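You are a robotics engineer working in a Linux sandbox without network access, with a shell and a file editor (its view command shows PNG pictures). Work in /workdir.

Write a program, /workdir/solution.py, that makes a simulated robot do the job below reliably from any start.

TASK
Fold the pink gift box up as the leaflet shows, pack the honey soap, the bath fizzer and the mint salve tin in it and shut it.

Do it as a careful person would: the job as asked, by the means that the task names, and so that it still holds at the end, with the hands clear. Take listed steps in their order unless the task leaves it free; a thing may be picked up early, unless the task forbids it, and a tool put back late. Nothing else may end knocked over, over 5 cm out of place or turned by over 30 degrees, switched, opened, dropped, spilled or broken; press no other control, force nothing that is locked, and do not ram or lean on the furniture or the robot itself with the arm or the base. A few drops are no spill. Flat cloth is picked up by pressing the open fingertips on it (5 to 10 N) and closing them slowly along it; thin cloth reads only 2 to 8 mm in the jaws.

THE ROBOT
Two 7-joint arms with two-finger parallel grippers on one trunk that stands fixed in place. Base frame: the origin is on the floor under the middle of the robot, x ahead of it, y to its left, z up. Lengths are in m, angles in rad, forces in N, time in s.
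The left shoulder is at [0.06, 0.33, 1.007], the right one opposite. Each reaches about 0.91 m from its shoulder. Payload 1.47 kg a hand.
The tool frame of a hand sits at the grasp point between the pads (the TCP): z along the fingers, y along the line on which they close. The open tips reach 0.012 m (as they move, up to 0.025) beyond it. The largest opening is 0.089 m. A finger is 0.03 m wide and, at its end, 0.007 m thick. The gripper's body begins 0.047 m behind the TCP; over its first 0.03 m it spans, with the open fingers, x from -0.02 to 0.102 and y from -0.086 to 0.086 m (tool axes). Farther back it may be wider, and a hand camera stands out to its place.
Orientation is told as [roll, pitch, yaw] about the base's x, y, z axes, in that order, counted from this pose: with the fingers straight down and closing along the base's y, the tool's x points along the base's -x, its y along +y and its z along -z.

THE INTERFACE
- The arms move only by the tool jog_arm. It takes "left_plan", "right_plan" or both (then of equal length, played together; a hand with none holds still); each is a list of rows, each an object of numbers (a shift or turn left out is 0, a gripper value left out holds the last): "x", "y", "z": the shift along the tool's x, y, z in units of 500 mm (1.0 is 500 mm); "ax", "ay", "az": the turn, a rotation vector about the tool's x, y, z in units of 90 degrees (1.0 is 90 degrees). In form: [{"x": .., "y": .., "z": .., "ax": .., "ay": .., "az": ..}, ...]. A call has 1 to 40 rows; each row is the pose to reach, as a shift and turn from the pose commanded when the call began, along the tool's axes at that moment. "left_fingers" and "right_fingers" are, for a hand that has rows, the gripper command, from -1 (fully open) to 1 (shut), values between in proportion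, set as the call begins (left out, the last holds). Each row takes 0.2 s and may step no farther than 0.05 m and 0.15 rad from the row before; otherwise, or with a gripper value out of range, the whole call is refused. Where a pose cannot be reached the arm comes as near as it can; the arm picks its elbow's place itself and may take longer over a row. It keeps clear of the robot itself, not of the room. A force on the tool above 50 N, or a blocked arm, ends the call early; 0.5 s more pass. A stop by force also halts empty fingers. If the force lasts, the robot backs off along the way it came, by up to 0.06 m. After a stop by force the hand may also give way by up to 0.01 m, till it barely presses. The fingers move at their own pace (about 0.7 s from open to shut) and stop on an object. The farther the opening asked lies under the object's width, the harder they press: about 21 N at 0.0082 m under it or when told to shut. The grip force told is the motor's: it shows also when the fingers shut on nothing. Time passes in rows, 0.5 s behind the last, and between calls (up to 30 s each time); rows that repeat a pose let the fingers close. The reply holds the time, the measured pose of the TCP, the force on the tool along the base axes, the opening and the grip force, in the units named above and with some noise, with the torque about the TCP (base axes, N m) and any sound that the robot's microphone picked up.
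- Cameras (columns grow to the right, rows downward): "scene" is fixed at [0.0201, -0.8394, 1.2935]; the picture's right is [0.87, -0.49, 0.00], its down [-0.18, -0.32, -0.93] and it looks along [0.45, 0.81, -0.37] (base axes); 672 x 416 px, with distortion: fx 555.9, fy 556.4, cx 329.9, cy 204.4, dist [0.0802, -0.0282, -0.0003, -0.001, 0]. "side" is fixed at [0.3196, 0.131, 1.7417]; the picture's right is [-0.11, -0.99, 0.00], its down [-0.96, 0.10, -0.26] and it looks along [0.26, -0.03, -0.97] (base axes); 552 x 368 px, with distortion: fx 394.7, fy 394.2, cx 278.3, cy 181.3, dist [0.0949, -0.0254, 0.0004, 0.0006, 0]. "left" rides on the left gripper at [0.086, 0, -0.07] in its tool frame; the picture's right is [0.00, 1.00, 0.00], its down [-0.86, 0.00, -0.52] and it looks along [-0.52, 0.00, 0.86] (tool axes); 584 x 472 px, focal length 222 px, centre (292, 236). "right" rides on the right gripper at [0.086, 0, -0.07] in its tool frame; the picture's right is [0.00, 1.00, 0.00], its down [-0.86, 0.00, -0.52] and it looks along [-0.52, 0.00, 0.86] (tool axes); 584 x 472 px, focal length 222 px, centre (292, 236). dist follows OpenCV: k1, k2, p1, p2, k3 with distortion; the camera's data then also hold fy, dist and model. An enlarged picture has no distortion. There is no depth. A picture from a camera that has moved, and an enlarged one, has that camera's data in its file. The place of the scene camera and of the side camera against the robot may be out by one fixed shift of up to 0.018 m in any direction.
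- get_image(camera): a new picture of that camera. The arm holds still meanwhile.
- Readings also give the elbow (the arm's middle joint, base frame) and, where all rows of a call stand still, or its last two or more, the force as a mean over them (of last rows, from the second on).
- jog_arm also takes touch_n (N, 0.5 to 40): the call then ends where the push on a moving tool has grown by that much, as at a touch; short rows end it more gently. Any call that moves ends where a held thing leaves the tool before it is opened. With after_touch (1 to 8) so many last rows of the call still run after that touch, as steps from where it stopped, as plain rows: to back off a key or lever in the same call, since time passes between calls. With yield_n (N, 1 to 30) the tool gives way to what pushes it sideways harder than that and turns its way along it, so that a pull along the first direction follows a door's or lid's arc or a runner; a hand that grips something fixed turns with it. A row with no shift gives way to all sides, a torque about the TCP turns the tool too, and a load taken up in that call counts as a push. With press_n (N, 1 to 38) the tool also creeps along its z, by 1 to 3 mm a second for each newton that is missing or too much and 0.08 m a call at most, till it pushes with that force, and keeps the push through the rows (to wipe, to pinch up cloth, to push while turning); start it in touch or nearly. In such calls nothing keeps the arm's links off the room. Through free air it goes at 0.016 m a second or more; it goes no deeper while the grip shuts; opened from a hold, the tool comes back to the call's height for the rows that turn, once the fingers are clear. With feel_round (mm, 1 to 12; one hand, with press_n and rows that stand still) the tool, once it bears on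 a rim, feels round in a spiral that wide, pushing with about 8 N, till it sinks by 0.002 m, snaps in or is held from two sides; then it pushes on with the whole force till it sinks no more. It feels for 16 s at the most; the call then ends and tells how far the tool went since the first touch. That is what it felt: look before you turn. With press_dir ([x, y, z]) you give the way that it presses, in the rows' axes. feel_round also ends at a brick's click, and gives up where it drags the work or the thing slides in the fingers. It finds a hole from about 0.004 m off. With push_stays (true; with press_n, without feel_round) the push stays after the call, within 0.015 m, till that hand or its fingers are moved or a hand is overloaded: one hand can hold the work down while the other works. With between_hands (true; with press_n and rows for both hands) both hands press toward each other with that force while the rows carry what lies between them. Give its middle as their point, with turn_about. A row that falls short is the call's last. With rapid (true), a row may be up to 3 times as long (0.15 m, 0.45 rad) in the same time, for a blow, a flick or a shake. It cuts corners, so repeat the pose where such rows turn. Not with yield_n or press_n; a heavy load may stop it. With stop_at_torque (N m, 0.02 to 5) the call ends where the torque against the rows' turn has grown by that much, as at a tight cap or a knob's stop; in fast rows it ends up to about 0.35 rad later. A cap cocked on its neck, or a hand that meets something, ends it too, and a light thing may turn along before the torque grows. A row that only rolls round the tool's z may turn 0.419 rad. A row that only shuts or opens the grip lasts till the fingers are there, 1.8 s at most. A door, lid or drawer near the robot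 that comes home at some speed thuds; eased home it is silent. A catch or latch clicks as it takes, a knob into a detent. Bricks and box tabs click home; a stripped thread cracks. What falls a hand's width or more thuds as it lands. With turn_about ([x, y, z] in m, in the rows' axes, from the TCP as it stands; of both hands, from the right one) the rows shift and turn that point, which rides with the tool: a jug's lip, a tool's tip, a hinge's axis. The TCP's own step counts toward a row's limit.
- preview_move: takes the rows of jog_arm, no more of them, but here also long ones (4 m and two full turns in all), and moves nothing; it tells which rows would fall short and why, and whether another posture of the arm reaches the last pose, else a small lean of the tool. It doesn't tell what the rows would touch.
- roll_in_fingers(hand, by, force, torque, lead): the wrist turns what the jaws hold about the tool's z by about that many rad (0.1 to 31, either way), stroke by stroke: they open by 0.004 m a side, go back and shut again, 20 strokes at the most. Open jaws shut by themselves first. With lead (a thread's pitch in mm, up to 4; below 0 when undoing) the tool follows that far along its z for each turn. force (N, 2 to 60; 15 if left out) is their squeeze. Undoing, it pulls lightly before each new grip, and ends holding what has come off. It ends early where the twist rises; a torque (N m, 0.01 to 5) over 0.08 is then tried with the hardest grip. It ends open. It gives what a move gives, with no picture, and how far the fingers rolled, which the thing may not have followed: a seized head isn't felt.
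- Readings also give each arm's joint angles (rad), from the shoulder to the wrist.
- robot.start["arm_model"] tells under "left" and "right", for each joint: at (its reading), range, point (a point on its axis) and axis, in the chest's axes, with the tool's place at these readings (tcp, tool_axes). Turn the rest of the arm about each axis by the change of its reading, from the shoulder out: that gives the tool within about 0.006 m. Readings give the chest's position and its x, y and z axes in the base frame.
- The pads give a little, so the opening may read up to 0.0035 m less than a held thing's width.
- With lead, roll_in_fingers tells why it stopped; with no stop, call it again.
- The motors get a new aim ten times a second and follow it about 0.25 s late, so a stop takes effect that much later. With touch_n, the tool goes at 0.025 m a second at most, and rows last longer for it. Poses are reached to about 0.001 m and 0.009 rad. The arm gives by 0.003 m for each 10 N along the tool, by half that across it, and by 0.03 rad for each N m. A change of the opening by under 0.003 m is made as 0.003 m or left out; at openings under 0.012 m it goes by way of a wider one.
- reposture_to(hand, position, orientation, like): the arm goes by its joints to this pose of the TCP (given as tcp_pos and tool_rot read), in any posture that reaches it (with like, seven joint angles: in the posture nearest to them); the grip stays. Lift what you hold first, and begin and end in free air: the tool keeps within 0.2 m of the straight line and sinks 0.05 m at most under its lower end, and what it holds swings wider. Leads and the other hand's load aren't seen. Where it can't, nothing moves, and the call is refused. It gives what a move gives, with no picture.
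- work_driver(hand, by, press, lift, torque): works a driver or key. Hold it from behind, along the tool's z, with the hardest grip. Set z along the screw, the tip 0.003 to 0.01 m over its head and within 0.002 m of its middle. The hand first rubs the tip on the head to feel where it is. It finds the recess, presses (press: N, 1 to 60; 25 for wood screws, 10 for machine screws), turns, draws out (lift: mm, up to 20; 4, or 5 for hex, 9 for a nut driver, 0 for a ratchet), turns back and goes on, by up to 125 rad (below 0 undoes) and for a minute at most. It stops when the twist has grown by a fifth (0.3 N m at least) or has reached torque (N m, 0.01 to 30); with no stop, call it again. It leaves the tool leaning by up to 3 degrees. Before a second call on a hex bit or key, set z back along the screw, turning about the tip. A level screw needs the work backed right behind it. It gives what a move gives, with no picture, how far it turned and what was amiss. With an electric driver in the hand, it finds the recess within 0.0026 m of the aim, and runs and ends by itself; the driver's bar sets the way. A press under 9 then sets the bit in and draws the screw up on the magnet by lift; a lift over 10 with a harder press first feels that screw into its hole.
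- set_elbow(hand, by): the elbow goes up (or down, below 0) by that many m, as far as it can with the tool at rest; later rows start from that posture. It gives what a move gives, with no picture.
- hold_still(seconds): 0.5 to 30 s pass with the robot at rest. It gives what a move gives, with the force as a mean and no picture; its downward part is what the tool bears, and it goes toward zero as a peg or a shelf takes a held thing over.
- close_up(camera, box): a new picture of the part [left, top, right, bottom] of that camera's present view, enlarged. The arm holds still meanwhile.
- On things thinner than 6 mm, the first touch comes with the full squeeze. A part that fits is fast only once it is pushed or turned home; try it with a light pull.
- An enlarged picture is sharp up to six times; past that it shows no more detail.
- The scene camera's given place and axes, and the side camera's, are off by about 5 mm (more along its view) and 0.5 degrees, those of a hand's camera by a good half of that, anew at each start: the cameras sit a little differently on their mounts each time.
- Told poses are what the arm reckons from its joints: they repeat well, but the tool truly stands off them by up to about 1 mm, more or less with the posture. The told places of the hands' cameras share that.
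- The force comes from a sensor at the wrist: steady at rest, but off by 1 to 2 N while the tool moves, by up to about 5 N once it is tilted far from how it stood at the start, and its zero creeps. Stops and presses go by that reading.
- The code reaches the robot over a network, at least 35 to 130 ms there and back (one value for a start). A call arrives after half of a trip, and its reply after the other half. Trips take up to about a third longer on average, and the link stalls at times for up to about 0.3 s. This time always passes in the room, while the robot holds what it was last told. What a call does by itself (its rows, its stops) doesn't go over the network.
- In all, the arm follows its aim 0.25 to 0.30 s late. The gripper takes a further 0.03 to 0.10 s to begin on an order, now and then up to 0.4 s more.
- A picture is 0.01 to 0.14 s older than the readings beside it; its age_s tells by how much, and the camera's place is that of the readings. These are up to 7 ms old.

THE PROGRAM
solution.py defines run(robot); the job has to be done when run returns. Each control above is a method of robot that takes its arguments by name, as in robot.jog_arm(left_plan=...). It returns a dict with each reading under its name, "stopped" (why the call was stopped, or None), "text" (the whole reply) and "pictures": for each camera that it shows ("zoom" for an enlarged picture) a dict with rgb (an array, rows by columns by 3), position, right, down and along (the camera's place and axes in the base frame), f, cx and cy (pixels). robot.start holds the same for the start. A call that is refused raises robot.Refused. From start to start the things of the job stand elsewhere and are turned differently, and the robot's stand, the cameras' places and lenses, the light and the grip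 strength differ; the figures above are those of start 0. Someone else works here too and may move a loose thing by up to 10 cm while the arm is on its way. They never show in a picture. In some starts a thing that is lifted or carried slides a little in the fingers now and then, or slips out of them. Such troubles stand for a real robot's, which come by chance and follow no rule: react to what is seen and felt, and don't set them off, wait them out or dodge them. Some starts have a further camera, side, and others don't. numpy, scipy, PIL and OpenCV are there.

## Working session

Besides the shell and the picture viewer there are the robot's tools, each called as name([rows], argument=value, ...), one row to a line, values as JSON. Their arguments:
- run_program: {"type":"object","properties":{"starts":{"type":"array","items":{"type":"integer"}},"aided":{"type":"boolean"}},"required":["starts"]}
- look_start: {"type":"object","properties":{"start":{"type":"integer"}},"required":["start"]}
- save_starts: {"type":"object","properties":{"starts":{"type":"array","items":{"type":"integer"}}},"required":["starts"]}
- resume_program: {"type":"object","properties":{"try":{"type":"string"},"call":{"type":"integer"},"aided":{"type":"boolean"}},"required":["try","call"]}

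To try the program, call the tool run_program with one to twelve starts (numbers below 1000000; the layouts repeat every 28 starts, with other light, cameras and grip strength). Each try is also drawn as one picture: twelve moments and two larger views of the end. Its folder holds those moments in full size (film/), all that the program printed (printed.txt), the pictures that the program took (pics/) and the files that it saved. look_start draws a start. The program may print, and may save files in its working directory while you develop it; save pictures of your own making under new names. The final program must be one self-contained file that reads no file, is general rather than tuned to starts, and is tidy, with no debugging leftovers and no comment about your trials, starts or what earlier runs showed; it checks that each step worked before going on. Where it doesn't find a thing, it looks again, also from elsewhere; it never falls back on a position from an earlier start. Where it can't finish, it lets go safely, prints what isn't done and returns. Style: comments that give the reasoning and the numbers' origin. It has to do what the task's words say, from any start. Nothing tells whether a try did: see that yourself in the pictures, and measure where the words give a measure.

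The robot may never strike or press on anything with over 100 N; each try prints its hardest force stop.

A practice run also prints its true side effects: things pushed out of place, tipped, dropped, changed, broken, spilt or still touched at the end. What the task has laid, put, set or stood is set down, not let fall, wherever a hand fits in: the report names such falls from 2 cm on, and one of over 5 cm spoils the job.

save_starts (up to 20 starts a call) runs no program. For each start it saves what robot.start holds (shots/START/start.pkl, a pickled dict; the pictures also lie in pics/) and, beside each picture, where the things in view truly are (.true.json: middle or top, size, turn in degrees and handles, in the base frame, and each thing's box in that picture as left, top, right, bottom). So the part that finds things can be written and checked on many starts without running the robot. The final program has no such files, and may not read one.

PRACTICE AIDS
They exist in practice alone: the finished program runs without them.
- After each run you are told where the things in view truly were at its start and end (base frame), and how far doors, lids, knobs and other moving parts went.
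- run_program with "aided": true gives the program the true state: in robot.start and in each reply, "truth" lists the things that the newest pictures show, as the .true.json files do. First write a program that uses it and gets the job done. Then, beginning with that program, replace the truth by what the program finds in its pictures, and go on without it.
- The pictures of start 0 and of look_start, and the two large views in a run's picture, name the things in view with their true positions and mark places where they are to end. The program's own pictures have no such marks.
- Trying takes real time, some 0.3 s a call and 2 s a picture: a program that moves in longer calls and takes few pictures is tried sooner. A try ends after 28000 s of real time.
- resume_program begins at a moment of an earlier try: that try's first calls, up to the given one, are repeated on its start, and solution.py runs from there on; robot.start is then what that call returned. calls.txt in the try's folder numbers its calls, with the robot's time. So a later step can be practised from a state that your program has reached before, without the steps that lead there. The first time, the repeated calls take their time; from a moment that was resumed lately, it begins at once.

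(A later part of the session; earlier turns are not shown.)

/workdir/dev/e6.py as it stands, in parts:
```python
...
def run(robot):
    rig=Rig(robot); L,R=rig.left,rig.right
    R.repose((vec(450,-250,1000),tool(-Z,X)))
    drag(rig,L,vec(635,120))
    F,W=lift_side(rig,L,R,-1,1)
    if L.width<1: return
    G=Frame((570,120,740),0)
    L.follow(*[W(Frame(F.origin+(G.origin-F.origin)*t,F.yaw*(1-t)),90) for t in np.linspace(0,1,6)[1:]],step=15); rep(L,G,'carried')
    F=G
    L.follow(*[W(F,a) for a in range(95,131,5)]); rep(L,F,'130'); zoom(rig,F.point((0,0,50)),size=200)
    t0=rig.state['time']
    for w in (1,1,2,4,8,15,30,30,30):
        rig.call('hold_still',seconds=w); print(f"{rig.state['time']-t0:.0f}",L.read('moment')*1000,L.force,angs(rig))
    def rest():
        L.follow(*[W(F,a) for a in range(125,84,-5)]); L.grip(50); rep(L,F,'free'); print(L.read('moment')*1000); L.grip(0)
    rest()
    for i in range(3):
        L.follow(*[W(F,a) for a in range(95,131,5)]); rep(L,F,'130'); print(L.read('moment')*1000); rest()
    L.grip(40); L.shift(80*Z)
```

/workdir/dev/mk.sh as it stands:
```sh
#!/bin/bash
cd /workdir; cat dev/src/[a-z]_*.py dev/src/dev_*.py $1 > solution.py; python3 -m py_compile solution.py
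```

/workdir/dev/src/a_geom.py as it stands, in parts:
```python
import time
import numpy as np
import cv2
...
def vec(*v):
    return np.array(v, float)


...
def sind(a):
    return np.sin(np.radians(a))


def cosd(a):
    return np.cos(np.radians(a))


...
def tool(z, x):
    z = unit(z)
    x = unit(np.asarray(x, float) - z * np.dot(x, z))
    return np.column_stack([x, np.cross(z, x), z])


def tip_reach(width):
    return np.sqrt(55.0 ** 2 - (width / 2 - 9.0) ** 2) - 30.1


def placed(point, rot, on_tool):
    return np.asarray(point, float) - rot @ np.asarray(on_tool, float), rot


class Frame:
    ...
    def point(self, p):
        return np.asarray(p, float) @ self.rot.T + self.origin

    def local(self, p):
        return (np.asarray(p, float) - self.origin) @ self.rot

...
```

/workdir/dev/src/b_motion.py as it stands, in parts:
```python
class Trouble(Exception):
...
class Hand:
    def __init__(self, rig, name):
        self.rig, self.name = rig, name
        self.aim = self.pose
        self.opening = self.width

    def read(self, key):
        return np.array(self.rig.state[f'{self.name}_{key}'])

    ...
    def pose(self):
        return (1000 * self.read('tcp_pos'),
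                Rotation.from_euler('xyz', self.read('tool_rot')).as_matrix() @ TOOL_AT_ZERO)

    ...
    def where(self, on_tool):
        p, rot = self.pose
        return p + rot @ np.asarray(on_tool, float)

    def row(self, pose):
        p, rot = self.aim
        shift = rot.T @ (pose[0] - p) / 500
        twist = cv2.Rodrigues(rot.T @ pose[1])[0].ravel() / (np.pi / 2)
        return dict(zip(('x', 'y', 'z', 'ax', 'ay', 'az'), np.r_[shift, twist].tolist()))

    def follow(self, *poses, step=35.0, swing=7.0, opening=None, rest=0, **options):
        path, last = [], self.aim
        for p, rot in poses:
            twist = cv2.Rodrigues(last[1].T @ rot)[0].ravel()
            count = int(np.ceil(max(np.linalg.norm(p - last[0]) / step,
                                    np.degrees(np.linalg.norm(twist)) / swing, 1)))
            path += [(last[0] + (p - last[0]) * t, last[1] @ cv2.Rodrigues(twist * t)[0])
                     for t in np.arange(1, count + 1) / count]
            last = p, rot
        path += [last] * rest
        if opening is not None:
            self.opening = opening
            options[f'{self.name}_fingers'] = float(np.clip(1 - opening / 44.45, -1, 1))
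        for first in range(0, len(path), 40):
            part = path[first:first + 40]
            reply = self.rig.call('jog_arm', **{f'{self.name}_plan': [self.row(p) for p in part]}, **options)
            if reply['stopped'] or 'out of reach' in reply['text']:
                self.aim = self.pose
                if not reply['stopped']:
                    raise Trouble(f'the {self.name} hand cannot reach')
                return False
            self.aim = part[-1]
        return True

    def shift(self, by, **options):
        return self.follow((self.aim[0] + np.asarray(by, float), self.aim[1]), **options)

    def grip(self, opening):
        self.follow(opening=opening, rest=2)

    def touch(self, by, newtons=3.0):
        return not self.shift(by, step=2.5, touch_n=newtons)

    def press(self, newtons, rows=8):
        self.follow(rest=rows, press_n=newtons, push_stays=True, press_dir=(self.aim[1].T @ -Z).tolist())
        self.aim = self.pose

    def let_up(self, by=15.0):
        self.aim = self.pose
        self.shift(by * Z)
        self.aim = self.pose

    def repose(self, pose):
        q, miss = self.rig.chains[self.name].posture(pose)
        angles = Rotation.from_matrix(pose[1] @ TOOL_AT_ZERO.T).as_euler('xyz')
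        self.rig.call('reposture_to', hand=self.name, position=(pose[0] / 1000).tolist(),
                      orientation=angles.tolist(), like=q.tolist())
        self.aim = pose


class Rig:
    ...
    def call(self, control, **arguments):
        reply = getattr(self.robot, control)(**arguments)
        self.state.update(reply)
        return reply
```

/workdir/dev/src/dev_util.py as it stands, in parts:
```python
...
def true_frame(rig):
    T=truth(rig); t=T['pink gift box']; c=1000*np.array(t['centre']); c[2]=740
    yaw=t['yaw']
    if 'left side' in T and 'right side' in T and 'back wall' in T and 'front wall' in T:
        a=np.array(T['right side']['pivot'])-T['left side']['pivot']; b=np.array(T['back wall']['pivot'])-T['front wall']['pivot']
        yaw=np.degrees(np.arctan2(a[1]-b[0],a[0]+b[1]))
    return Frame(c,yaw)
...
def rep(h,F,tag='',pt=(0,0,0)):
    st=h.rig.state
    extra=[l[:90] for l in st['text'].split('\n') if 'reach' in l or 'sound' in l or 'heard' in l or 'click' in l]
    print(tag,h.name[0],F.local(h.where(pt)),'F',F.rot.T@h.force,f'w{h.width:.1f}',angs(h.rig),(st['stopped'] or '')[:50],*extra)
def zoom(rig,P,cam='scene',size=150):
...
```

```bash
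cd /workdir
cat > dev/src/e_fold.py <<'E'


HALF_X, HALF_Y, WALL, MID = 86.5, 81.5, 49.1, 1.5
EAR_Y, RIM = 78.2, 6.7


def finger(rot, toward, width):
    return vec(0, np.sign(rot[:, 1] @ toward) * width / 2, tip_reach(width))


def raised(pose, height):
    return pose[0] + height * Z, pose[1]


class Folder:
    def __init__(self, rig):
        self.rig, self.left, self.right = rig, rig.left, rig.right
        self.locate()

    def locate(self):
        self.box = true_frame(self.rig)

    def wait(self, seconds):
        self.rig.call('hold_still', seconds=seconds)

    def drag(self, hand, goal):
        for i in range(3):
            self.locate()
            way = np.r_[goal - self.box.origin[:2], 0]
            if np.linalg.norm(way) < 5:
                break
            spot = placed(self.box.point((0, 0, 5)), tool(-Z, X), (0, 0, tip_reach(89)))
            if i == 0:
                hand.repose(raised(spot, 120))
            hand.follow(raised(spot, 15), spot, opening=89)
            hand.press(8)
            hand.shift(1.15 * way, step=8, press_n=8)
            hand.let_up(20)
        hand.shift(120 * Z)

    def hold_base(self, hand, end):
        rot = tool(vec(0, -end * sind(33), -cosd(33)), end * Y)
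        spot = self.box.pose((0, end * 40, 13), rot, (0, 0, tip_reach(36)))
        hand.repose(raised(spot, 130))
        hand.follow(spot, opening=36)
        hand.press(30)
        for _ in range(3):
            sideways = hand.force * vec(1, 1, 0)
            if np.linalg.norm(sideways) < 2.5:
                break
            hand.press(30, rows=3, shift=sideways / 1.8)
        rep(hand, self.box, 'hold')
        self.locate()

    def leave_base(self, hand, end):
        hand.let_up(15)
        hand.shift(self.box.rot @ vec(0, end * 60, 90))
        hand.shift(self.box.rot @ vec(0, end * 80, 50))

    def edge_lift(self, hand, hinge, out, length, newtons, angle, cam):
        """Raise a flat flap by the friction of one fingertip on its cut edge."""
        rot = tool(-out * sind(5) - Z * cosd(5), cam)
        tip = finger(rot, out, 40)
        at = lambda r, z: self.box.pose(hinge + r * out + z * Z, rot, tip)
        hand.follow(at(length + 6, 90), at(length + 6, 6), opening=40)
        hand.follow(rest=3)
        zero = hand.force
        hand.touch(-9 * Z)
        floor = self.box.local(hand.where(tip))[2] - 0.5
        radius = length - newtons / 1.8
        for _ in range(4):
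            hand.follow(at(radius, floor), step=3, rest=3)
            push = (hand.force - zero) @ self.box.rot @ out
            rep(hand, self.box, 'in', tip)
            if push > newtons - 0.7:
                break
            radius -= (newtons - push) / 1.5
        arc = np.r_[np.arange(0, 26, 1.1), np.arange(26, np.radians(angle) * length, 2.5)] / length
        radii = np.interp(np.degrees(arc), (40, 70), (radius, length - 4))
        hand.follow(*[at(r * np.cos(a), floor + r * np.sin(a)) for a, r in zip(arc, radii)], rest=2)
        rep(hand, self.box, 'lifted', tip)
        back = np.linspace(arc[-1], 0.3 * arc[-1], 5)
        hand.follow(*[at(r * np.cos(a), floor + r * np.sin(a)) for a, r in zip(back, length + vec(-4, -1, 3, 6, 8))])
        rep(hand, self.box, 'back', tip)
        return at

    def wall_pose(self, side, end, angle, box=None):
        out = vec(side * cosd(angle), 0, sind(angle))
        return (box or self.box).pose(vec(side * HALF_X, end * 20, MID) + 25 * out, tool(-out, end * Y), (0, 0, tip_reach(3)))

    def raise_side(self, lifter, holder, side, end):
        lifter.repose(self.box.pose((side * 120, end * 120, 160), tool(-Z, end * Y)))
        self.hold_base(holder, -end)
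        at = self.edge_lift(lifter, vec(side * HALF_X, end * 20, 0), side * X, 49.2, 10.5, 70, end * Y)
        lifter.follow(at(55, 4), *[at(49.2 * cosd(a) + MID * sind(a), 49.2 * sind(a) - 10 - a / 7) for a in range(20, 91, 5)], step=8)
        lifter.follow(self.wall_pose(side, end, 90), step=5, opening=14)
        lifter.grip(0)
        rep(lifter, self.box, 'pinch')
        if lifter.width < 1.5:
            raise Trouble('side')
        self.leave_base(holder, -end)

    def carry(self, hand, side, end, goal):
        start = self.box
        steps = np.linspace(0, 1, 2 + int(abs(goal.yaw - start.yaw) / 5))[1:]
        hand.follow(*[self.wall_pose(side, end, 90, Frame(start.origin + t * (goal.origin - start.origin), start.yaw + t * (goal.yaw - start.yaw))) for t in steps], step=15)
        self.box = goal

    def crease_side(self, hand, side, end):
        hand.follow(*[self.wall_pose(side, end, a) for a in np.linspace(95, 136, 9)])
        self.wait(12)
        rep(hand, self.box, 'twisted')
        hand.follow(*[self.wall_pose(side, end, a) for a in np.linspace(130, 85, 9)])
        hand.grip(30)
        hand.shift(90 * Z)
        rep(hand, self.box, 'free')

    def fold_ear(self, hand, side, end, angle, cam, lean):
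        rot = tool(-Z, cam)
        outline = np.array([(a * x, b * y, 0) for x, y in ((15.5, 6.3), (8.3, 12.7)) for a in (1, -1) for b in (1, -1)]) @ rot.T

        def at(a, gap=0, z=24):
            along, normal = vec(-side * sind(a), end * cosd(a), 0), vec(side * cosd(a), end * sind(a), 0)
            spot = vec(side * (HALF_X + lean), end * EAR_Y, z) + 36 * along + (MID + gap + (outline @ normal).max()) * normal
            return self.box.pose(spot, rot, (0, 0, tip_reach(0)))
        hand.follow(at(0, 12, 90), opening=0)
        hand.follow(at(0, 12), *[at(a) for a in np.linspace(0, angle, 16)], step=15)
        rep(hand, self.box, 'ear')
        self.wait(12)
        hand.follow(*[at(a) for a in np.linspace(angle, 70, 7)], at(70, 0, 90), step=15)
        rep(hand, self.box, 'free')

    def raise_front(self, hand):
        at = self.edge_lift(hand, vec(0, -HALF_Y, 0), -Y, 102.7, 7, 32, X)
        edge = lambda a, over: at(102.7 * cosd(a) - 2, 102.7 * sind(a) - over)
        hand.follow(at(110, 3), *[edge(a, 3 + a / 3) for a in range(4, 72, 4)], step=10)
        rep(hand, self.box, 'pass 2')
        hand.follow(*[edge(a, 20) for a in range(64, 19, -8)], at(112, 30))
        rep(hand, self.box, 'free')
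        hand.follow(at(112, 95))

    def roll_front(self, hand):
        rot = tool(-Z, X)
        at = lambda y, z, w: self.box.pose((0, y, z), rot, finger(rot, Y, w))
        hand.follow(at(-205, 95, 0), opening=0)
        hand.follow(at(-205, 30, 0), *[at(-HALF_Y - 102.7 * cosd(a) - 10, 102.7 * sind(a) - 22, 0) for a in range(30, 91, 5)], step=12)
        rep(hand, self.box, 'upright', finger(rot, Y, 0))

        def spot(a):
            top = min(a, 90)
            hinge = vec(-HALF_Y + RIM * sind(top), MID + WALL + RIM * cosd(top))
            return hinge + 30 * vec(sind(a), cosd(a)) + MID * vec(-cosd(a), sind(a)) - vec(np.interp(a, (0, 35, 80, 100), (12.7, 6.3, 6.3, 0)), 0)
        for a in (15, 30, 45, 60, 75, 90):
            hand.follow(at(*spot(a), 0), step=5)
            rep(hand, self.box, f'roll {a}', finger(rot, Y, 0))
        zoom(self.rig, self.box.point((0, -70, 40)), size=130)
        hand.follow(at(*spot(90), 56), step=6, opening=56)
        rep(hand, self.box, 'open', finger(rot, Y, 56))
        for a, w in ((105, 48), (120, 38), (135, 31), (150, 25), (165, 18)):
            hand.follow(at(*spot(a), w), step=4, opening=w)
            rep(hand, self.box, f'roll {a}', finger(rot, Y, w))
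        zoom(self.rig, self.box.point((0, -70, 40)), size=130)
        hand.follow(at(*spot(180), 10), step=3, opening=0, rest=3)
        rep(hand, self.box, 'shut', finger(rot, Y, 10))
E
python3 - <<'E'
s=open('dev/src/b_motion.py').read()
s=s.replace("""    def press(self, newtons, rows=8):
        self.follow(rest=rows,""","""    def press(self, newtons, rows=8, shift=(0, 0, 0)):
        self.shift(shift, rest=rows,""")
open('dev/src/b_motion.py','w').write(s)
E
cat > dev/e8.py <<'E'
def run(robot):
    rig=Rig(robot); L,R=rig.left,rig.right; J=Folder(rig)
    R.repose((vec(450,-250,1000),tool(-Z,X)))
    J.drag(L,vec(635,120))
    J.raise_side(L,R,-1,1)
    J.carry(L,-1,1,Frame((570,140,740),0))
    J.crease_side(L,-1,1)
    J.raise_side(L,R,1,1)
    J.crease_side(L,1,1)
    J.locate(); J.hold_base(L,1)
    R.repose(J.box.pose((0,-140,140),tool(-Z,X)))
    for s in (1,-1): J.fold_ear(R,s,-1,145,X,7)
    zoom(rig,J.box.point((0,-70,40)),size=130)
    J.raise_front(R)
    J.roll_front(R)
    R.grip(40); rep(R,J.box,'open'); zoom(rig,J.box.point((0,-70,40)),size=130)
E
dev/mk.sh dev/e8.py
```

```text
(no output)
```

run_program(starts=[24], aided=true)

```text
start 24: the program crashed; ended at 55 s after 24 calls; force stops 0; side effects: gift box is still touched; picture: runs/021_start24/film.png
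truly, at the start (base frame, m): pink gift box middle [0.675, 0.1, 0.741], turned 20.0 degrees; honey soap middle [0.575, -0.22, 0.75], turned 106.0 degrees; pink gift box inside top [0.674, 0.102, 0.743], turned 20.0 degrees; bath fizzer middle [0.752, -0.244, 0.75], turned -11.0 degrees; mint salve tin middle [0.539, -0.1, 0.749], turned 161.0 degrees; pink gift box left back ear middle [0.535, 0.162, 0.741], turned to 0.0 degrees (shut 90.0, open 0.0); pink gift box left lid wing middle [0.509, 0.264, 0.741], turned to 0.0 degrees (shut 90.0, open 0.0); pink gift box left side middle [0.57, 0.063, 0.741], turned to 0.0 degrees (shut 90.0, open 0.0); pink gift box back wall middle [0.639, 0.2, 0.741], turned to -0.0 degrees (shut 90.0, open 0.0); pink gift box lid middle [0.605, 0.295, 0.741], turned to 0.0 degrees (shut 90.0, open 0.0); pink gift box left front ear middle [0.606, -0.038, 0.741], turned to -0.0 degrees (shut 90.0, open 0.0); pink gift box lid flap middle [0.572, 0.386, 0.741], turned to 0.0 degrees (shut 90.0, open 0.0); pink gift box front wall middle [0.71, 0.0, 0.741], turned to -0.0 degrees (shut 90.0, open 0.0); pink gift box right back ear middle [0.744, 0.237, 0.741], turned to 0.0 degrees (shut 90.0, open 0.0); pink gift box right lid wing middle [0.699, 0.332, 0.741], turned to 0.0 degrees (shut 90.0, open 0.0); pink gift box wall top middle [0.72, -0.026, 0.741], turned to -0.0 degrees (shut 90.0, open 0.0)
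truly, at the end (base frame, m): pink gift box middle [0.639, 0.119, 0.741], turned 18.0 degrees; honey soap middle [0.575, -0.22, 0.75], turned 106.0 degrees; pink gift box inside top [0.639, 0.12, 0.743], turned 18.0 degrees; bath fizzer middle [0.752, -0.244, 0.75], turned -11.0 degrees; mint salve tin middle [0.539, -0.1, 0.749], turned 161.0 degrees; pink gift box left side middle [0.534, 0.084, 0.744], turned to 4.7 degrees (shut 90.0, open 0.0); pink gift box front wall middle [0.672, 0.018, 0.742], turned to 0.1 degrees (shut 90.0, open 0.0); pink gift box wall top middle [0.681, -0.009, 0.742], turned to -0.0 degrees (shut 90.0, open 0.0); pink gift box left back ear middle [0.501, 0.185, 0.744], turned to 0.0 degrees (shut 90.0, open 0.0); pink gift box inner wall middle [0.689, -0.035, 0.742], turned to -0.0 degrees (shut 90.0, open 0.0); pink gift box left front ear middle [0.567, -0.018, 0.744], turned to 0.0 degrees (shut 90.0, open 0.0); pink gift box right side middle [0.745, 0.153, 0.742], turned to 0.0 degrees (shut 90.0, open 0.0); pink gift box right front ear middle [0.778, 0.051, 0.742], turned to 0.0 degrees (shut 90.0, open 0.0); pink gift box back wall middle [0.607, 0.22, 0.742], turned to 0.0 degrees (shut 90.0, open 0.0); pink gift box left lid wing middle [0.478, 0.288, 0.742], turned to 0.0 degrees (shut 90.0, open 0.0); pink gift box right back ear middle [0.712, 0.254, 0.742], turned to 0.0 degrees (shut 90.0, open 0.0)
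truly, parts that move: pink gift box left back ear turns from 90 (shut) to 0 (open) degrees: 0 at the start, 0 to 0 on the way, 0 at the end; pink gift box left lid wing turns from 90 (shut) to 0 (open) degrees: 0 at the start, 0 to 0 on the way, 0 at the end; pink gift box left side turns from 90 (shut) to 0 (open) degrees: 0 at the start, 0 to 4.7 on the way, 4.7 at the end; pink gift box back wall turns from 90 (shut) to 0 (open) degrees: -0 at the start, -0 to -0 on the way, 0 at the end; pink gift box lid turns from 90 (shut) to 0 (open) degrees: 0 at the start, 0 to 0 on the way, 0 at the end; pink gift box left front ear turns from 90 (shut) to 0 (open) degrees: -0 at the start, -0 to -0 on the way, 0 at the end; pink gift box lid flap turns from 90 (shut) to 0 (open) degrees: 0 at the start, 0 to 0 on the way, 0 at the end; pink gift box front wall turns from 90 (shut) to 0 (open) degrees: -0 at the start, -0 to 0.1 on the way, 0.1 at the end
hold r [  0.9 -52.7  30.4] F [-1.9  0.9 29.7] w38.5  box=[636, 119, 741],19,0 
in l [-134.5   20.3    0.7] F [-8.1  2.1  4.8] w42.0  box=[636, 119, 741],19,0 
in l [-134.3   20.3    0.7] F [-9.7  2.8  4.6] w42.0  box=[636, 119, 741],19,0 
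in l [-134.1   20.2    0.6] F [-10.8   3.6   5.2] w42.3  box=[636, 119, 741],19,0 
lifted l [-102.4   20.1   42. ] F [-0.1  0.3  0.1] w40.3 LS=4.2 box=[639, 119, 741],18,0 
back l [-139.3   19.9   20.4] F [0.  0.1 0.1] w40.3 LS=4.2 box=[639, 119, 741],18,0 
pinch l [-85.4  19.9  50.6] F [-0.1  0.1 -0.1] w0.0 LS=4.7 box=[639, 119, 741],18,0 
Traceback (most recent call last):
  File "solution.py", line 432, in run
    J.raise_side(L,R,-1,1)
    ~~~~~~~~~~~~^^^^^^^^^^
  File "solution.py", line 331, in raise_side
    raise Trouble('side')
<run_path>.Trouble: side
```

```bash
cd /workdir
python3 - <<'E'
s=open('dev/src/e_fold.py').read()
a=s.index("    def hold_base"); b=s.index("    def leave_base")
s=s[:a]+'''    def hold_base(self, hand, end, newtons=30, brace=(0, 0, 0)):
        rot = tool(vec(0, -end * sind(33), -cosd(33)), end * Y)
        spot = self.box.pose((0, end * 40, 13), rot, (0, 0, tip_reach(36)))
        hand.repose(raised(spot, 130))
        hand.follow(spot, opening=36)
        hand.press(newtons)
        for _ in range(4):
            sideways = hand.force * vec(1, 1, 0) + self.box.rot @ brace
            if np.linalg.norm(sideways) < 2.5:
                break
            hand.press(newtons, rows=3, shift=sideways / 1.8)
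        rep(hand, self.box, 'hold')
        self.locate()

'''+s[b:]
a=s.index("    def edge_lift"); b=s.index("    def wall_pose")
s=s[:a]+'''    def edge_lift(self, hand, hinge, out, length, newtons, angle, cam):
        """Raise a flat flap by the friction of one fingertip on its cut edge."""
        rot = tool(-out * sind(5) - Z * cosd(5), cam)
        tip = finger(rot, out, 40)
        at = lambda r, z: self.box.pose(hinge + r * out + z * Z, rot, tip)
        hand.follow(at(length + 6, 90), opening=40)
        for attempt in range(4):
            hand.follow(at(length + 6, 6), rest=3)
            zero = hand.force
            push = lambda: (hand.force - zero) @ self.box.rot @ out
            hand.touch(-9 * Z)
            floor = self.box.local(hand.where(tip))[2] - 0.5
            radius = length - newtons / 2
            for _ in range(4):
                hand.follow(at(radius, floor), step=3, rest=2)
                if push() > newtons - 1:
                    break
                radius -= (newtons - push()) / 1.8
            rep(hand, self.box, 'in', tip)
            lift = 0
            while push() > 0.3 * newtons and self.box.local(hand.where(tip))[2] < length * sind(angle):
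                lift += np.degrees(3.3 / length)
                radius -= np.clip((newtons - push()) / 2.5, -1.5, 1.5)
                hand.follow(at(radius * cosd(lift), floor + radius * sind(lift)), step=1.2, rest=1)
                rep(hand, self.box, f'{lift:.0f} {radius:.1f}', tip)
            held = push() > 0.3 * newtons
            if held:
                self.wait(3)
            height = self.box.local(hand.where(tip))[2]
            hand.follow(at(np.sqrt(length ** 2 - height ** 2), height), at(length + 6, 0.5 * height), step=4)
            rep(hand, self.box, 'back', tip)
            if held:
                return at
        raise Trouble('no lift')

'''+s[b:]
s=s.replace("self.hold_base(holder, -end)","self.hold_base(holder, -end, 36, 5 * side * X)").replace("49.2, 10.5, 70, end * Y)","49.2, 13, 42, end * Y)")
s=s.replace("lifter.follow(at(55, 4), *[at(49.2 * cosd(a) + MID * sind(a), 49.2 * sind(a) - 10 - a / 7) for a in range(20, 91, 5)], step=8)",
 "lifter.follow(at(55, 2), *[at(46 * cosd(a) + MID * sind(a), 49.2 * sind(a) - 8.5 - a / 7) for a in range(15, 91, 3)], step=4)")
s=s.replace("102.7, 7, 32, X)","102.7, 7, 28, X)")
open('dev/src/e_fold.py','w').write(s)
E
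dev/mk.sh dev/e8.py
```

```text
(no output)
```

run_program(starts=[24], aided=true)

```text
start 24: the program crashed; ended at 81 s after 44 calls; force stops 0; side effects: gift box is still touched; picture: runs/022_start24/film.png
truly, at the start (base frame, m): pink gift box middle [0.675, 0.1, 0.741], turned 20.0 degrees; honey soap middle [0.575, -0.22, 0.75], turned 106.0 degrees; pink gift box inside top [0.674, 0.102, 0.743], turned 20.0 degrees; bath fizzer middle [0.752, -0.244, 0.75], turned -11.0 degrees; mint salve tin middle [0.539, -0.1, 0.749], turned 161.0 degrees; pink gift box left back ear middle [0.535, 0.162, 0.741], turned to 0.0 degrees (shut 90.0, open 0.0); pink gift box left lid wing middle [0.509, 0.264, 0.741], turned to 0.0 degrees (shut 90.0, open 0.0); pink gift box left side middle [0.57, 0.063, 0.741], turned to 0.0 degrees (shut 90.0, open 0.0); pink gift box back wall middle [0.639, 0.2, 0.741], turned to -0.0 degrees (shut 90.0, open 0.0); pink gift box lid middle [0.605, 0.295, 0.741], turned to 0.0 degrees (shut 90.0, open 0.0); pink gift box left front ear middle [0.606, -0.038, 0.741], turned to -0.0 degrees (shut 90.0, open 0.0); pink gift box lid flap middle [0.572, 0.386, 0.741], turned to 0.0 degrees (shut 90.0, open 0.0); pink gift box front wall middle [0.71, 0.0, 0.741], turned to -0.0 degrees (shut 90.0, open 0.0); pink gift box right back ear middle [0.744, 0.237, 0.741], turned to 0.0 degrees (shut 90.0, open 0.0); pink gift box right lid wing middle [0.699, 0.332, 0.741], turned to 0.0 degrees (shut 90.0, open 0.0); pink gift box wall top middle [0.72, -0.026, 0.741], turned to -0.0 degrees (shut 90.0, open 0.0)
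truly, at the end (base frame, m): pink gift box middle [0.663, 0.126, 0.742], turned 18.0 degrees; honey soap middle [0.575, -0.22, 0.75], turned 106.0 degrees; pink gift box inside top [0.662, 0.128, 0.743], turned 18.0 degrees; bath fizzer middle [0.752, -0.244, 0.75], turned -11.0 degrees; mint salve tin middle [0.539, -0.1, 0.749], turned 161.0 degrees; pink gift box left side middle [0.557, 0.092, 0.741], turned to -0.0 degrees (shut 90.0, open 0.0); pink gift box front wall middle [0.695, 0.025, 0.742], turned to 0.0 degrees (shut 90.0, open 0.0); pink gift box wall top middle [0.704, -0.002, 0.742], turned to 0.0 degrees (shut 90.0, open 0.0); pink gift box left back ear middle [0.525, 0.193, 0.742], turned to 0.0 degrees (shut 90.0, open 0.0); pink gift box left front ear middle [0.59, -0.01, 0.742], turned to 0.0 degrees (shut 90.0, open 0.0); pink gift box inner wall middle [0.712, -0.028, 0.742], turned to -0.0 degrees (shut 90.0, open 0.0); pink gift box right side middle [0.769, 0.16, 0.742], turned to 0.0 degrees (shut 90.0, open 0.0); pink gift box right front ear middle [0.801, 0.057, 0.742], turned to 0.0 degrees (shut 90.0, open 0.0); pink gift box back wall middle [0.63, 0.227, 0.741], turned to -0.0 degrees (shut 90.0, open 0.0); pink gift box left lid wing middle [0.503, 0.296, 0.742], turned to 0.0 degrees (shut 90.0, open 0.0); pink gift box right back ear middle [0.736, 0.26, 0.742], turned to 0.0 degrees (shut 90.0, open 0.0)
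truly, parts that move: pink gift box left back ear turns from 90 (shut) to 0 (open) degrees: 0 at the start, 0 to 0 on the way, 0 at the end; pink gift box left lid wing turns from 90 (shut) to 0 (open) degrees: 0 at the start, 0 to 0 on the way, 0 at the end; pink gift box left side turns from 90 (shut) to 0 (open) degrees: 0 at the start, 0 to 0 on the way, -0 at the end; pink gift box back wall turns from 90 (shut) to 0 (open) degrees: -0 at the start, -0 to -0 on the way, -0 at the end; pink gift box lid turns from 90 (shut) to 0 (open) degrees: 0 at the start, 0 to 0 on the way, -0 at the end; pink gift box left front ear turns from 90 (shut) to 0 (open) degrees: -0 at the start, -0 to -0 on the way, 0 at the end; pink gift box lid flap turns from 90 (shut) to 0 (open) degrees: 0 at the start, 0 to 0 on the way, 0 at the end; pink gift box front wall turns from 90 (shut) to 0 (open) degrees: -0 at the start, -0 to -0 on the way, 0 at the end
hold r [ -0.4 -53.6  31.9] F [0.1 0.3 3.1] w35.7  box=[636, 119, 741],19,0 stopped in row 1 (right hand): the held thing left
in l [-112.5   20.4    0.8] F [-1.8  0.3  0.6] w39.9  box=[658, 124, 741],18,0 
back l [-141.5   19.8    0.8] F [1.2 0.4 2. ] w39.5  box=[658, 124, 741],18,0 
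in l [-109.5   20.6    0.7] F [-2.2 -0.3  3. ] w39.9  box=[661, 125, 741],18,0 
back l [-141.1   20.6    0.8] F [ 1.  -0.   1.9] w39.5  box=[661, 125, 742],18,0 
in l [-108.1   20.1    0.8] F [-0.4 -0.2  0.2] w39.5  box=[662, 126, 742],18,0 
back l [-141.5   19.8    0.9] F [1.  0.8 2. ] w39.5  box=[662, 126, 742],18,0 
in l [-107.6   19.9    0.8] F [-0.3 -0.1  0.4] w39.5  box=[663, 126, 742],18,0 
back l [-142.    20.5    0.9] F [ 0.1 -0.1  0.1] w39.5  box=[663, 126, 742],18,0 
Traceback (most recent call last):
  File "solution.py", line 440, in run
    J.raise_side(L,R,-1,1)
    ~~~~~~~~~~~~^^^^^^^^^^
  File "solution.py", line 333, in raise_side
    at = self.edge_lift(lifter, vec(side * HALF_X, end * 20, 0), side * X, 49.2, 13, 42, end * Y)
  File "solution.py", line 324, in edge_lift
    raise Trouble('no lift')
<run_path>.Trouble: no lift
```

```bash
cd /workdir; ls runs/022*/; sed -n 9,18p runs/022*/calls.txt; grep -h "held thing" -r runs/*/printed.txt | cut -c1-250 | head
```

```text
calls.txt
film
film.png
pics
printed.txt
solution.py
9 22.1 s reposture_to
10 23.7 s jog_arm
11 26.1 s jog_arm
12 27.5 s jog_arm
13 28.9 s jog_arm
14 30.8 s jog_arm
15 31.5 s jog_arm
16 32.9 s jog_arm
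17 34.7 s jog_arm
18 36.1 s jog_arm
60 l [-130.3   20.3    8.9] F [0.2 0.1 0.1] w39.2 RS=85.3 RFE=-11.2 RBE=-11.2 box=[594, 165, 741],7,0 stopped in row 4 (left hand): the held thing left 
hold r [ -0.4 -53.6  31.9] F [0.1 0.3 3.1] w35.7  box=[636, 119, 741],19,0 stopped in row 1 (right hand): the held thing left
```

```bash
cd /workdir
python3 - <<'E'
s=open('dev/src/b_motion.py').read()
a=s.index("        for first in range(0, len(path), 40):"); b=s.index("    def shift(")
s=s[:a]+'''        false_alarms = 0
        while path:
            part = path[:40]
            reply = self.rig.call('jog_arm', **{f'{self.name}_plan': [self.row(p) for p in part]}, **options)
            stop = reply['stopped']
            if not stop and 'out of reach' not in reply['text']:
                self.aim, path = part[-1], path[40:]
                continue
            self.aim = self.pose
            if not stop:
                raise Trouble(f'the {self.name} hand cannot reach')
            if 'held thing' not in stop or self.loaded or false_alarms == 3:
                return False
            false_alarms += 1
            print('ALARM', stop)
            done = re.search(r'row (\\d+)', stop)
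            path = path[int(done.group(1)) - 1 if done else 0:]
        return True

'''+s[b:]
s=s.replace("        self.opening = self.width\n","        self.opening = self.width\n        self.loaded = False\n")
open('dev/src/b_motion.py','w').write(s)
s=open('dev/src/a_geom.py').read()
s=s.replace("import time\n","import re\n")
open('dev/src/a_geom.py','w').write(s)
E
dev/mk.sh dev/e8.py
```

```text
(no output)
```

run_program(starts=[24], aided=true)

```text
start 24: the program crashed; ended at 93 s after 52 calls; force stops 0; side effects: gift box is still touched; picture: runs/023_start24/film.png
truly, at the start (base frame, m): pink gift box middle [0.675, 0.1, 0.741], turned 20.0 degrees; honey soap middle [0.575, -0.22, 0.75], turned 106.0 degrees; pink gift box inside top [0.674, 0.102, 0.743], turned 20.0 degrees; bath fizzer middle [0.752, -0.244, 0.75], turned -11.0 degrees; mint salve tin middle [0.539, -0.1, 0.749], turned 161.0 degrees; pink gift box left back ear middle [0.535, 0.162, 0.741], turned to 0.0 degrees (shut 90.0, open 0.0); pink gift box left lid wing middle [0.509, 0.264, 0.741], turned to 0.0 degrees (shut 90.0, open 0.0); pink gift box left side middle [0.57, 0.063, 0.741], turned to 0.0 degrees (shut 90.0, open 0.0); pink gift box back wall middle [0.639, 0.2, 0.741], turned to -0.0 degrees (shut 90.0, open 0.0); pink gift box lid middle [0.605, 0.295, 0.741], turned to 0.0 degrees (shut 90.0, open 0.0); pink gift box left front ear middle [0.606, -0.038, 0.741], turned to -0.0 degrees (shut 90.0, open 0.0); pink gift box lid flap middle [0.572, 0.386, 0.741], turned to 0.0 degrees (shut 90.0, open 0.0); pink gift box front wall middle [0.71, 0.0, 0.741], turned to -0.0 degrees (shut 90.0, open 0.0); pink gift box right back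 ear middle [0.744, 0.237, 0.741], turned to 0.0 degrees (shut 90.0, open 0.0); pink gift box right lid wing middle [0.699, 0.332, 0.741], turned to 0.0 degrees (shut 90.0, open 0.0); pink gift box wall top middle [0.72, -0.026, 0.741], turned to -0.0 degrees (shut 90.0, open 0.0)
truly, at the end (base frame, m): pink gift box middle [0.658, 0.125, 0.741], turned 16.0 degrees; honey soap middle [0.575, -0.22, 0.75], turned 106.0 degrees; pink gift box inside top [0.657, 0.126, 0.743], turned 16.0 degrees; bath fizzer middle [0.752, -0.244, 0.75], turned -11.0 degrees; mint salve tin middle [0.539, -0.1, 0.749], turned 161.0 degrees; pink gift box left side middle [0.552, 0.094, 0.748], turned to 15.1 degrees (shut 90.0, open 0.0); pink gift box front wall middle [0.687, 0.023, 0.742], turned to 0.1 degrees (shut 90.0, open 0.0); pink gift box wall top middle [0.695, -0.004, 0.742], turned to -0.0 degrees (shut 90.0, open 0.0); pink gift box left back ear middle [0.522, 0.195, 0.748], turned to 0.0 degrees (shut 90.0, open 0.0); pink gift box inner wall middle [0.703, -0.031, 0.742], turned to -0.0 degrees (shut 90.0, open 0.0); pink gift box left front ear middle [0.582, -0.009, 0.748], turned to 0.0 degrees (shut 90.0, open 0.0); pink gift box right side middle [0.764, 0.156, 0.742], turned to 0.0 degrees (shut 90.0, open 0.0); pink gift box right front ear middle [0.794, 0.052, 0.742], turned to 0.0 degrees (shut 90.0, open 0.0); pink gift box back wall middle [0.628, 0.227, 0.742], turned to 0.0 degrees (shut 90.0, open 0.0); pink gift box left lid wing middle [0.502, 0.299, 0.742], turned to 0.0 degrees (shut 90.0, open 0.0); pink gift box right back ear middle [0.735, 0.257, 0.742], turned to 0.1 degrees (shut 90.0, open 0.0)
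truly, parts that move: pink gift box left back ear turns from 90 (shut) to 0 (open) degrees: 0 at the start, 0 to 0 on the way, 0 at the end; pink gift box left lid wing turns from 90 (shut) to 0 (open) degrees: 0 at the start, 0 to 0 on the way, 0 at the end; pink gift box left side turns from 90 (shut) to 0 (open) degrees: 0 at the start, 0 to 47.8 on the way, 15.1 at the end; pink gift box back wall turns from 90 (shut) to 0 (open) degrees: -0 at the start, -0 to -0 on the way, 0 at the end; pink gift box lid turns from 90 (shut) to 0 (open) degrees: 0 at the start, 0 to 0 on the way, 0 at the end; pink gift box left front ear turns from 90 (shut) to 0 (open) degrees: -0 at the start, -0 to -0 on the way, 0 at the end; pink gift box lid flap turns from 90 (shut) to 0 (open) degrees: 0 at the start, 0 to 0 on the way, 0 at the end; pink gift box front wall turns from 90 (shut) to 0 (open) degrees: -0 at the start, -0 to 0.1 on the way, 0.1 at the end

19 24.7 l [-118.6   21.4    4.1] F [-11.6   1.9  -0.6] w42.3 LS=4.1 box=[650, 124, 741],17,0 
23 24.1 l [-117.2   21.6    5.4] F [-11.3   1.9  -0.2] w42.3 LS=5.7 box=[652, 124, 741],17,0 
27 23.4 l [-116.8   22.     6.2] F [-11.5   2.7  -0.8] w42.3 LS=6.7 box=[652, 124, 741],17,0 
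31 22.7 l [-115.8   21.6    7.4] F [-12.3   2.   -0.7] w42.3 LS=7.8 box=[652, 124, 741],17,0 
35 22.4 l [-113.6   21.7    8.6] F [-12.5   2.6  -0.1] w42.3 LS=9.0 box=[654, 124, 741],17,0 
38 22.1 l [-113.4   21.9    9.1] F [-13.4   2.4  -0.7] w42.7 LS=9.9 box=[654, 124, 741],17,0 
42 22.2 l [-113.1   21.7   10.1] F [-13.7   2.3  -0.8] w42.7 LS=11.1 box=[654, 124, 741],17,0 
46 22.4 l [-112.5   21.8   11.6] F [-14.3   2.8  -0.6] w42.7 LS=12.7 box=[654, 124, 741],17,0 
50 22.9 l [-111.9   21.8   12.3] F [-14.9   2.9  -0.3] w42.7 LS=13.9 box=[655, 124, 741],17,0 
54 23.6 l [-111.7   21.9   13.4] F [-14.5   2.7  -0.6] w42.7 LS=15.1 box=[655, 124, 741],17,0 
58 24.1 l [-108.6   22.    16.1] F [-13.4   3.8   0.1] w42.7 LS=17.7 box=[657, 125, 741],16,0 
61 24.2 l [-108.1   21.9   16.7] F [-15.    3.3   0.6] w42.7 LS=18.7 box=[657, 125, 741],16,0 
65 25.0 l [-107.5   21.9   18.6] F [-14.9   3.4   1.2] w42.7 LS=21.2 box=[657, 125, 741],16,0 
69 25.6 l [-106.4   22.    20.1] F [-15.8   4.    2.3] w43.0 LS=23.3 box=[657, 125, 741],16,0 
73 26.7 l [-105.3   21.8   22.5] F [-15.8   4.6   3.2] w43.0 LS=26.3 box=[657, 125, 741],16,0 
77 27.8 l [-104.    22.    24.2] F [-16.9   5.6   4.7] w43.7 LS=28.5 box=[657, 125, 741],16,0 
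81 29.3 l [-102.3   21.8   27. ] F [-16.7   5.6   5.8] w43.7 LS=32.4 box=[657, 125, 741],16,0 
85 30.7 l [-100.2   21.7   29.7] F [-16.8   6.4   7.2] w43.7 LS=36.3 box=[657, 125, 741],16,0 
88 32.1 l [-97.9  21.3  32.3] F [-17.1   7.1   9.3] w44.1 LS=40.5 box=[657, 125, 741],16,0 
92 33.6 l [-94.7  21.4  36. ] F [-16.4   7.3  11.8] w44.1 LS=46.4 box=[658, 125, 741],16,0 
back l [-142.    20.7   18. ] F [0.1 0.2 0.2] w40.3 LS=23.4 box=[658, 125, 741],16,0 
pinch l [-86.7  20.1  50.2] F [0.  0.1 0.3] w0.0 LS=15.1 box=[658, 125, 741],16,0 
Traceback (most recent call last):
  File "solution.py", line 449, in run
    J.raise_side(L,R,-1,1)
    ~~~~~~~~~~~~^^^^^^^^^^
  File "solution.py", line 348, in raise_side
    raise Trouble('side')
<run_path>.Trouble: side
```

```bash
cd /workdir; head -12 runs/023*/printed.txt
```

```text
ALARM stopped in row 1 (right hand): the held thing left the tool; the commanded pose is now the measured one
hold r [ -1.2 -52.2  30.2] F [-11.1  -2.6  30.1] w38.1  box=[636, 120, 741],19,0 
in l [-125.6   20.6    0.5] F [-9.8  3.2  6. ] w42.3  box=[644, 123, 741],18,0 
4 29.3 l [-123.    20.7    0.6] F [-10.6   2.4   3.2] w42.3  box=[646, 123, 741],18,0 
8 28.3 l [-121.8   21.     0.7] F [-10.1   1.5   0.1] w42.0  box=[647, 123, 741],18,0 
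12 27.0 l [-121.1   21.2    2.3] F [-10.5   1.3  -0.2] w42.0 LS=2.0 box=[648, 124, 741],18,0 
15 26.0 l [-119.4   21.5    3.1] F [-10.1   1.4  -0.5] w42.0 LS=3.2 box=[650, 124, 741],17,0 
19 24.7 l [-118.6   21.4    4.1] F [-11.6   1.9  -0.6] w42.3 LS=4.1 box=[650, 124, 741],17,0 
23 24.1 l [-117.2   21.6    5.4] F [-11.3   1.9  -0.2] w42.3 LS=5.7 box=[652, 124, 741],17,0 
27 23.4 l [-116.8   22.     6.2] F [-11.5   2.7  -0.8] w42.3 LS=6.7 box=[652, 124, 741],17,0 
31 22.7 l [-115.8   21.6    7.4] F [-12.3   2.   -0.7] w42.3 LS=7.8 box=[652, 124, 741],17,0 
35 22.4 l [-113.6   21.7    8.6] F [-12.5   2.6  -0.1] w42.3 LS=9.0 box=[654, 124, 741],17,0 
```

```bash
cd /workdir; python3 - <<'E'
s=open('dev/src/e_fold.py').read()
s=s.replace("rot, (0, 0, tip_reach(36)))\n        hand.repose(raised(spot, 130))\n        hand.follow(spot, opening=36)","rot, (0, 0, tip_reach(89)))\n        hand.repose(raised(spot, 130))\n        hand.follow(raised(spot, 80), spot, opening=89)")
a=s.index("        for attempt in range(4):\n            hand.follow(at(length + 6, 6)"); b=s.index("    def wall_pose")
s=s[:a]+'''        for attempt in range(4):
            hand.follow(at(length + 6, 6), rest=3)
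            zero = hand.force
            push = lambda: (hand.force - zero) @ self.box.rot @ out
            height = lambda: self.box.local(hand.where(tip))[2]
            hand.touch(-9 * Z)
            reach, level = length - newtons / 2, height() - 0.5
            for _ in range(4):
                hand.follow(at(reach, level), step=3, rest=2)
                if push() > newtons - 1:
                    break
                reach -= (newtons - push()) / 1.8
            rep(hand, self.box, 'in', tip)
            while push() > 0.3 * newtons and height() < length * sind(angle):
                level += 3.3
                reach -= 3.3 * np.tan(np.arcsin((height() + 1.5) / length)) + np.clip((newtons - push()) / 2.5, -1.5, 1.5)
                hand.follow(at(reach, level), step=1.2, rest=1)
                rep(hand, self.box, f'{level:.0f} {reach:.1f}', tip)
            held = push() > 0.3 * newtons
            if held:
                self.wait(3)
            hand.follow(at(np.sqrt(length ** 2 - height() ** 2), height()), at(length + 6, 0.5 * height() + 3), step=4)
            rep(hand, self.box, 'back', tip)
            self.locate()
            if held:
                return at
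        raise Trouble('no lift')

'''+s[b:]
s=s.replace("36, 5 * side * X)","34, 4 * side * X)")
open('dev/src/e_fold.py','w').write(s)
E
dev/mk.sh dev/e8.py
```

```text
(no output)
```

run_program(starts=[24], aided=true)

```text
start 24: the program crashed; ended at 183 s after 86 calls; force stops 0; side effects: gift box is still touched; picture: runs/024_start24/film.png
truly, at the start (base frame, m): pink gift box middle [0.675, 0.1, 0.741], turned 20.0 degrees; honey soap middle [0.575, -0.22, 0.75], turned 106.0 degrees; pink gift box inside top [0.674, 0.102, 0.743], turned 20.0 degrees; bath fizzer middle [0.752, -0.244, 0.75], turned -11.0 degrees; mint salve tin middle [0.539, -0.1, 0.749], turned 161.0 degrees; pink gift box left back ear middle [0.535, 0.162, 0.741], turned to 0.0 degrees (shut 90.0, open 0.0); pink gift box left lid wing middle [0.509, 0.264, 0.741], turned to 0.0 degrees (shut 90.0, open 0.0); pink gift box left side middle [0.57, 0.063, 0.741], turned to 0.0 degrees (shut 90.0, open 0.0); pink gift box back wall middle [0.639, 0.2, 0.741], turned to -0.0 degrees (shut 90.0, open 0.0); pink gift box lid middle [0.605, 0.295, 0.741], turned to 0.0 degrees (shut 90.0, open 0.0); pink gift box left front ear middle [0.606, -0.038, 0.741], turned to -0.0 degrees (shut 90.0, open 0.0); pink gift box lid flap middle [0.572, 0.386, 0.741], turned to 0.0 degrees (shut 90.0, open 0.0); pink gift box front wall middle [0.71, 0.0, 0.741], turned to -0.0 degrees (shut 90.0, open 0.0); pink gift box right back ear middle [0.744, 0.237, 0.741], turned to 0.0 degrees (shut 90.0, open 0.0); pink gift box right lid wing middle [0.699, 0.332, 0.741], turned to 0.0 degrees (shut 90.0, open 0.0); pink gift box wall top middle [0.72, -0.026, 0.741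], turned to -0.0 degrees (shut 90.0, open 0.0)
truly, at the end (base frame, m): pink gift box middle [0.57, 0.145, 0.741], turned 1.0 degrees; honey soap middle [0.575, -0.22, 0.75], turned 106.0 degrees; pink gift box inside top [0.57, 0.146, 0.743], turned 1.0 degrees; bath fizzer middle [0.752, -0.244, 0.75], turned -11.0 degrees; mint salve tin middle [0.539, -0.1, 0.749], turned 161.0 degrees; pink gift box back wall middle [0.568, 0.251, 0.741], turned to 0.1 degrees (shut 90.0, open 0.0); pink gift box right front ear middle [0.663, 0.039, 0.766], turned to -1.3 degrees (shut 90.0, open 0.0); pink gift box right side middle [0.66, 0.146, 0.766], turned to 80.7 degrees (shut 90.0, open 0.0); pink gift box left side middle [0.479, 0.143, 0.766], turned to 80.2 degrees (shut 90.0, open 0.0); pink gift box right back ear middle [0.659, 0.252, 0.766], turned to -1.3 degrees (shut 90.0, open 0.0); pink gift box left back ear middle [0.477, 0.249, 0.765], turned to -1.3 degrees (shut 90.0, open 0.0); pink gift box front wall middle [0.572, 0.038, 0.742], turned to 0.0 degrees (shut 90.0, open 0.0); pink gift box wall top middle [0.572, 0.011, 0.742], turned to 0.0 degrees (shut 90.0, open 0.0); pink gift box lid middle [0.566, 0.352, 0.742], turned to -0.1 degrees (shut 90.0, open 0.0); pink gift box inner wall middle [0.573, -0.017, 0.742], turned to 0.0 degrees (shut 90.0, open 0.0); pink gift box left front ear middle [0.481, 0.036, 0.766], turned to -1.3 degrees (shut 90.0, open 0.0)
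truly, parts that move: pink gift box left back ear turns from 90 (shut) to 0 (open) degrees: 0 at the start, -1.6 to 0 on the way, -1.3 at the end; pink gift box left lid wing turns from 90 (shut) to 0 (open) degrees: 0 at the start, 0 to 0 on the way, 0 at the end; pink gift box left side turns from 90 (shut) to 0 (open) degrees: 0 at the start, 0 to 135.6 on the way, 80.2 at the end; pink gift box back wall turns from 90 (shut) to 0 (open) degrees: -0 at the start, -0 to 0.2 on the way, 0.1 at the end; pink gift box lid turns from 90 (shut) to 0 (open) degrees: 0 at the start, -0.1 to 0 on the way, -0.1 at the end; pink gift box left front ear turns from 90 (shut) to 0 (open) degrees: -0 at the start, -1.6 to -0 on the way, -1.3 at the end; pink gift box lid flap turns from 90 (shut) to 0 (open) degrees: 0 at the start, 0 to 0 on the way, 0 at the end; pink gift box front wall turns from 90 (shut) to 0 (open) degrees: -0 at the start, -0 to 0.1 on the way, 0 at the end
 742],0,0 
hold r [  2.9 -44.3  20.2] F [-3.9  0.1 33.4] w89.6 LS=80.5 LFE=-1.4 LBE=-1.4 box=[574, 144, 741],0,0 
in l [132.   21.8   4. ] F [12.6 -0.2  0.1] w42.0 RS=4.2 LS=80.5 LFE=-1.4 LBE=-1.4 box=[573, 145, 741],1,0 
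4 37.8 l [131.4  22.3   6.9] F [12.4  0.4 -0.4] w42.0 RS=7.5 LS=80.5 LFE=-1.4 LBE=-1.4 box=[572, 145, 741],1,0 
7 37.0 l [130.5  22.6  10.2] F [12.8  0.6 -0.6] w42.0 RS=11.5 LS=80.5 LFE=-1.4 LBE=-1.4 box=[572, 145, 741],1,0 
10 36.1 l [129.6  22.8  13.2] F [13.3  0.2 -0.8] w42.3 RS=15.0 LS=80.5 LFE=-1.4 LBE=-1.4 box=[572, 145, 741],1,0 
14 35.2 l [128.6  22.8  16.6] F [11.6  1.5  0. ] w42.0 RS=19.3 LS=80.5 LFE=-1.4 LBE=-1.4 box=[572, 145, 741],1,0 
17 33.3 l [126.6  22.8  20.9] F [12.5  1.4  0.9] w42.0 RS=24.5 LS=80.5 LFE=-1.4 LBE=-1.4 box=[572, 145, 741],1,0 
20 31.4 l [124.6  22.9  24.5] F [11.   1.7  1.7] w42.0 RS=29.5 LS=80.5 LFE=-1.4 LBE=-1.4 box=[572, 145, 741],1,0 
23 28.6 l [122.2  22.7  28.4] F [11.4  0.6  2.8] w42.0 RS=34.8 LS=80.5 LFE=-1.4 LBE=-1.4 box=[572, 145, 741],1,0 
27 25.4 l [119.1  22.7  32.3] F [10.4  1.8  3.4] w42.0 RS=40.6 LS=80.5 LFE=-1.4 LBE=-1.4 box=[572, 145, 741],1,0 
30 21.3 l [115.   23.   36.6] F [9.9 0.7 5. ] w42.0 RS=47.5 LS=80.5 LFE=-1.4 LBE=-1.4 box=[572, 145, 741],1,0 
back l [141.7  20.9  21.3] F [0.1 0.1 0.2] w39.9 RS=23.5 LS=80.5 LFE=-1.3 LBE=-1.4 box=[572, 145, 741],1,0 
pinch l [86.3 20.2 51.1] F [1.8 0.4 1.7] w3.2 RS=89.8 LS=80.5 LFE=-1.3 LBE=-1.4 box=[572, 145, 741],1,0 
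twisted l [51.  21.1 36.1] F [-0.9 -0.1  4.3] w2.8 RS=136.0 LS=80.2 RFE=-2.0 LFE=-1.3 RBE=-2.1 LBE=-1.3 box=[573, 145, 741],1,0 
free l [ 91.3  20.9 139.6] F [-0.1  0.3 -0.1] w30.1 RS=80.8 LS=80.2 RFE=-1.3 LFE=-1.3 RBE=-1.3 LBE=-1.3 box=[569, 145, 742],1,0 
hold l [ 1.1 46.4 20.4] F [-1.6 -0.8 31. ] w89.2 RS=80.7 LS=80.2 RFE=-1.3 LFE=-1.3 RBE=-1.3 LBE=-1.3 box=[570, 145, 741],1,0 
Traceback (most recent call last):
  File "solution.py", line 455, in run
    for s in (1,-1): J.fold_ear(R,s,-1,145,X,7)
                     ~~~~~~~~~~^^^^^^^^^^^^^^^^
  File "solution.py", line 373, in fold_ear
    hand.follow(at(0, 12, 90), opening=0)
    ~~~~~~~~~~~^^^^^^^^^^^^^^^^^^^^^^^^^^
  File "solution.py", line 193, in follow
    raise Trouble(f'the {self.name} hand cannot reach')
<run_path>.Trouble: the right hand cannot reach
```

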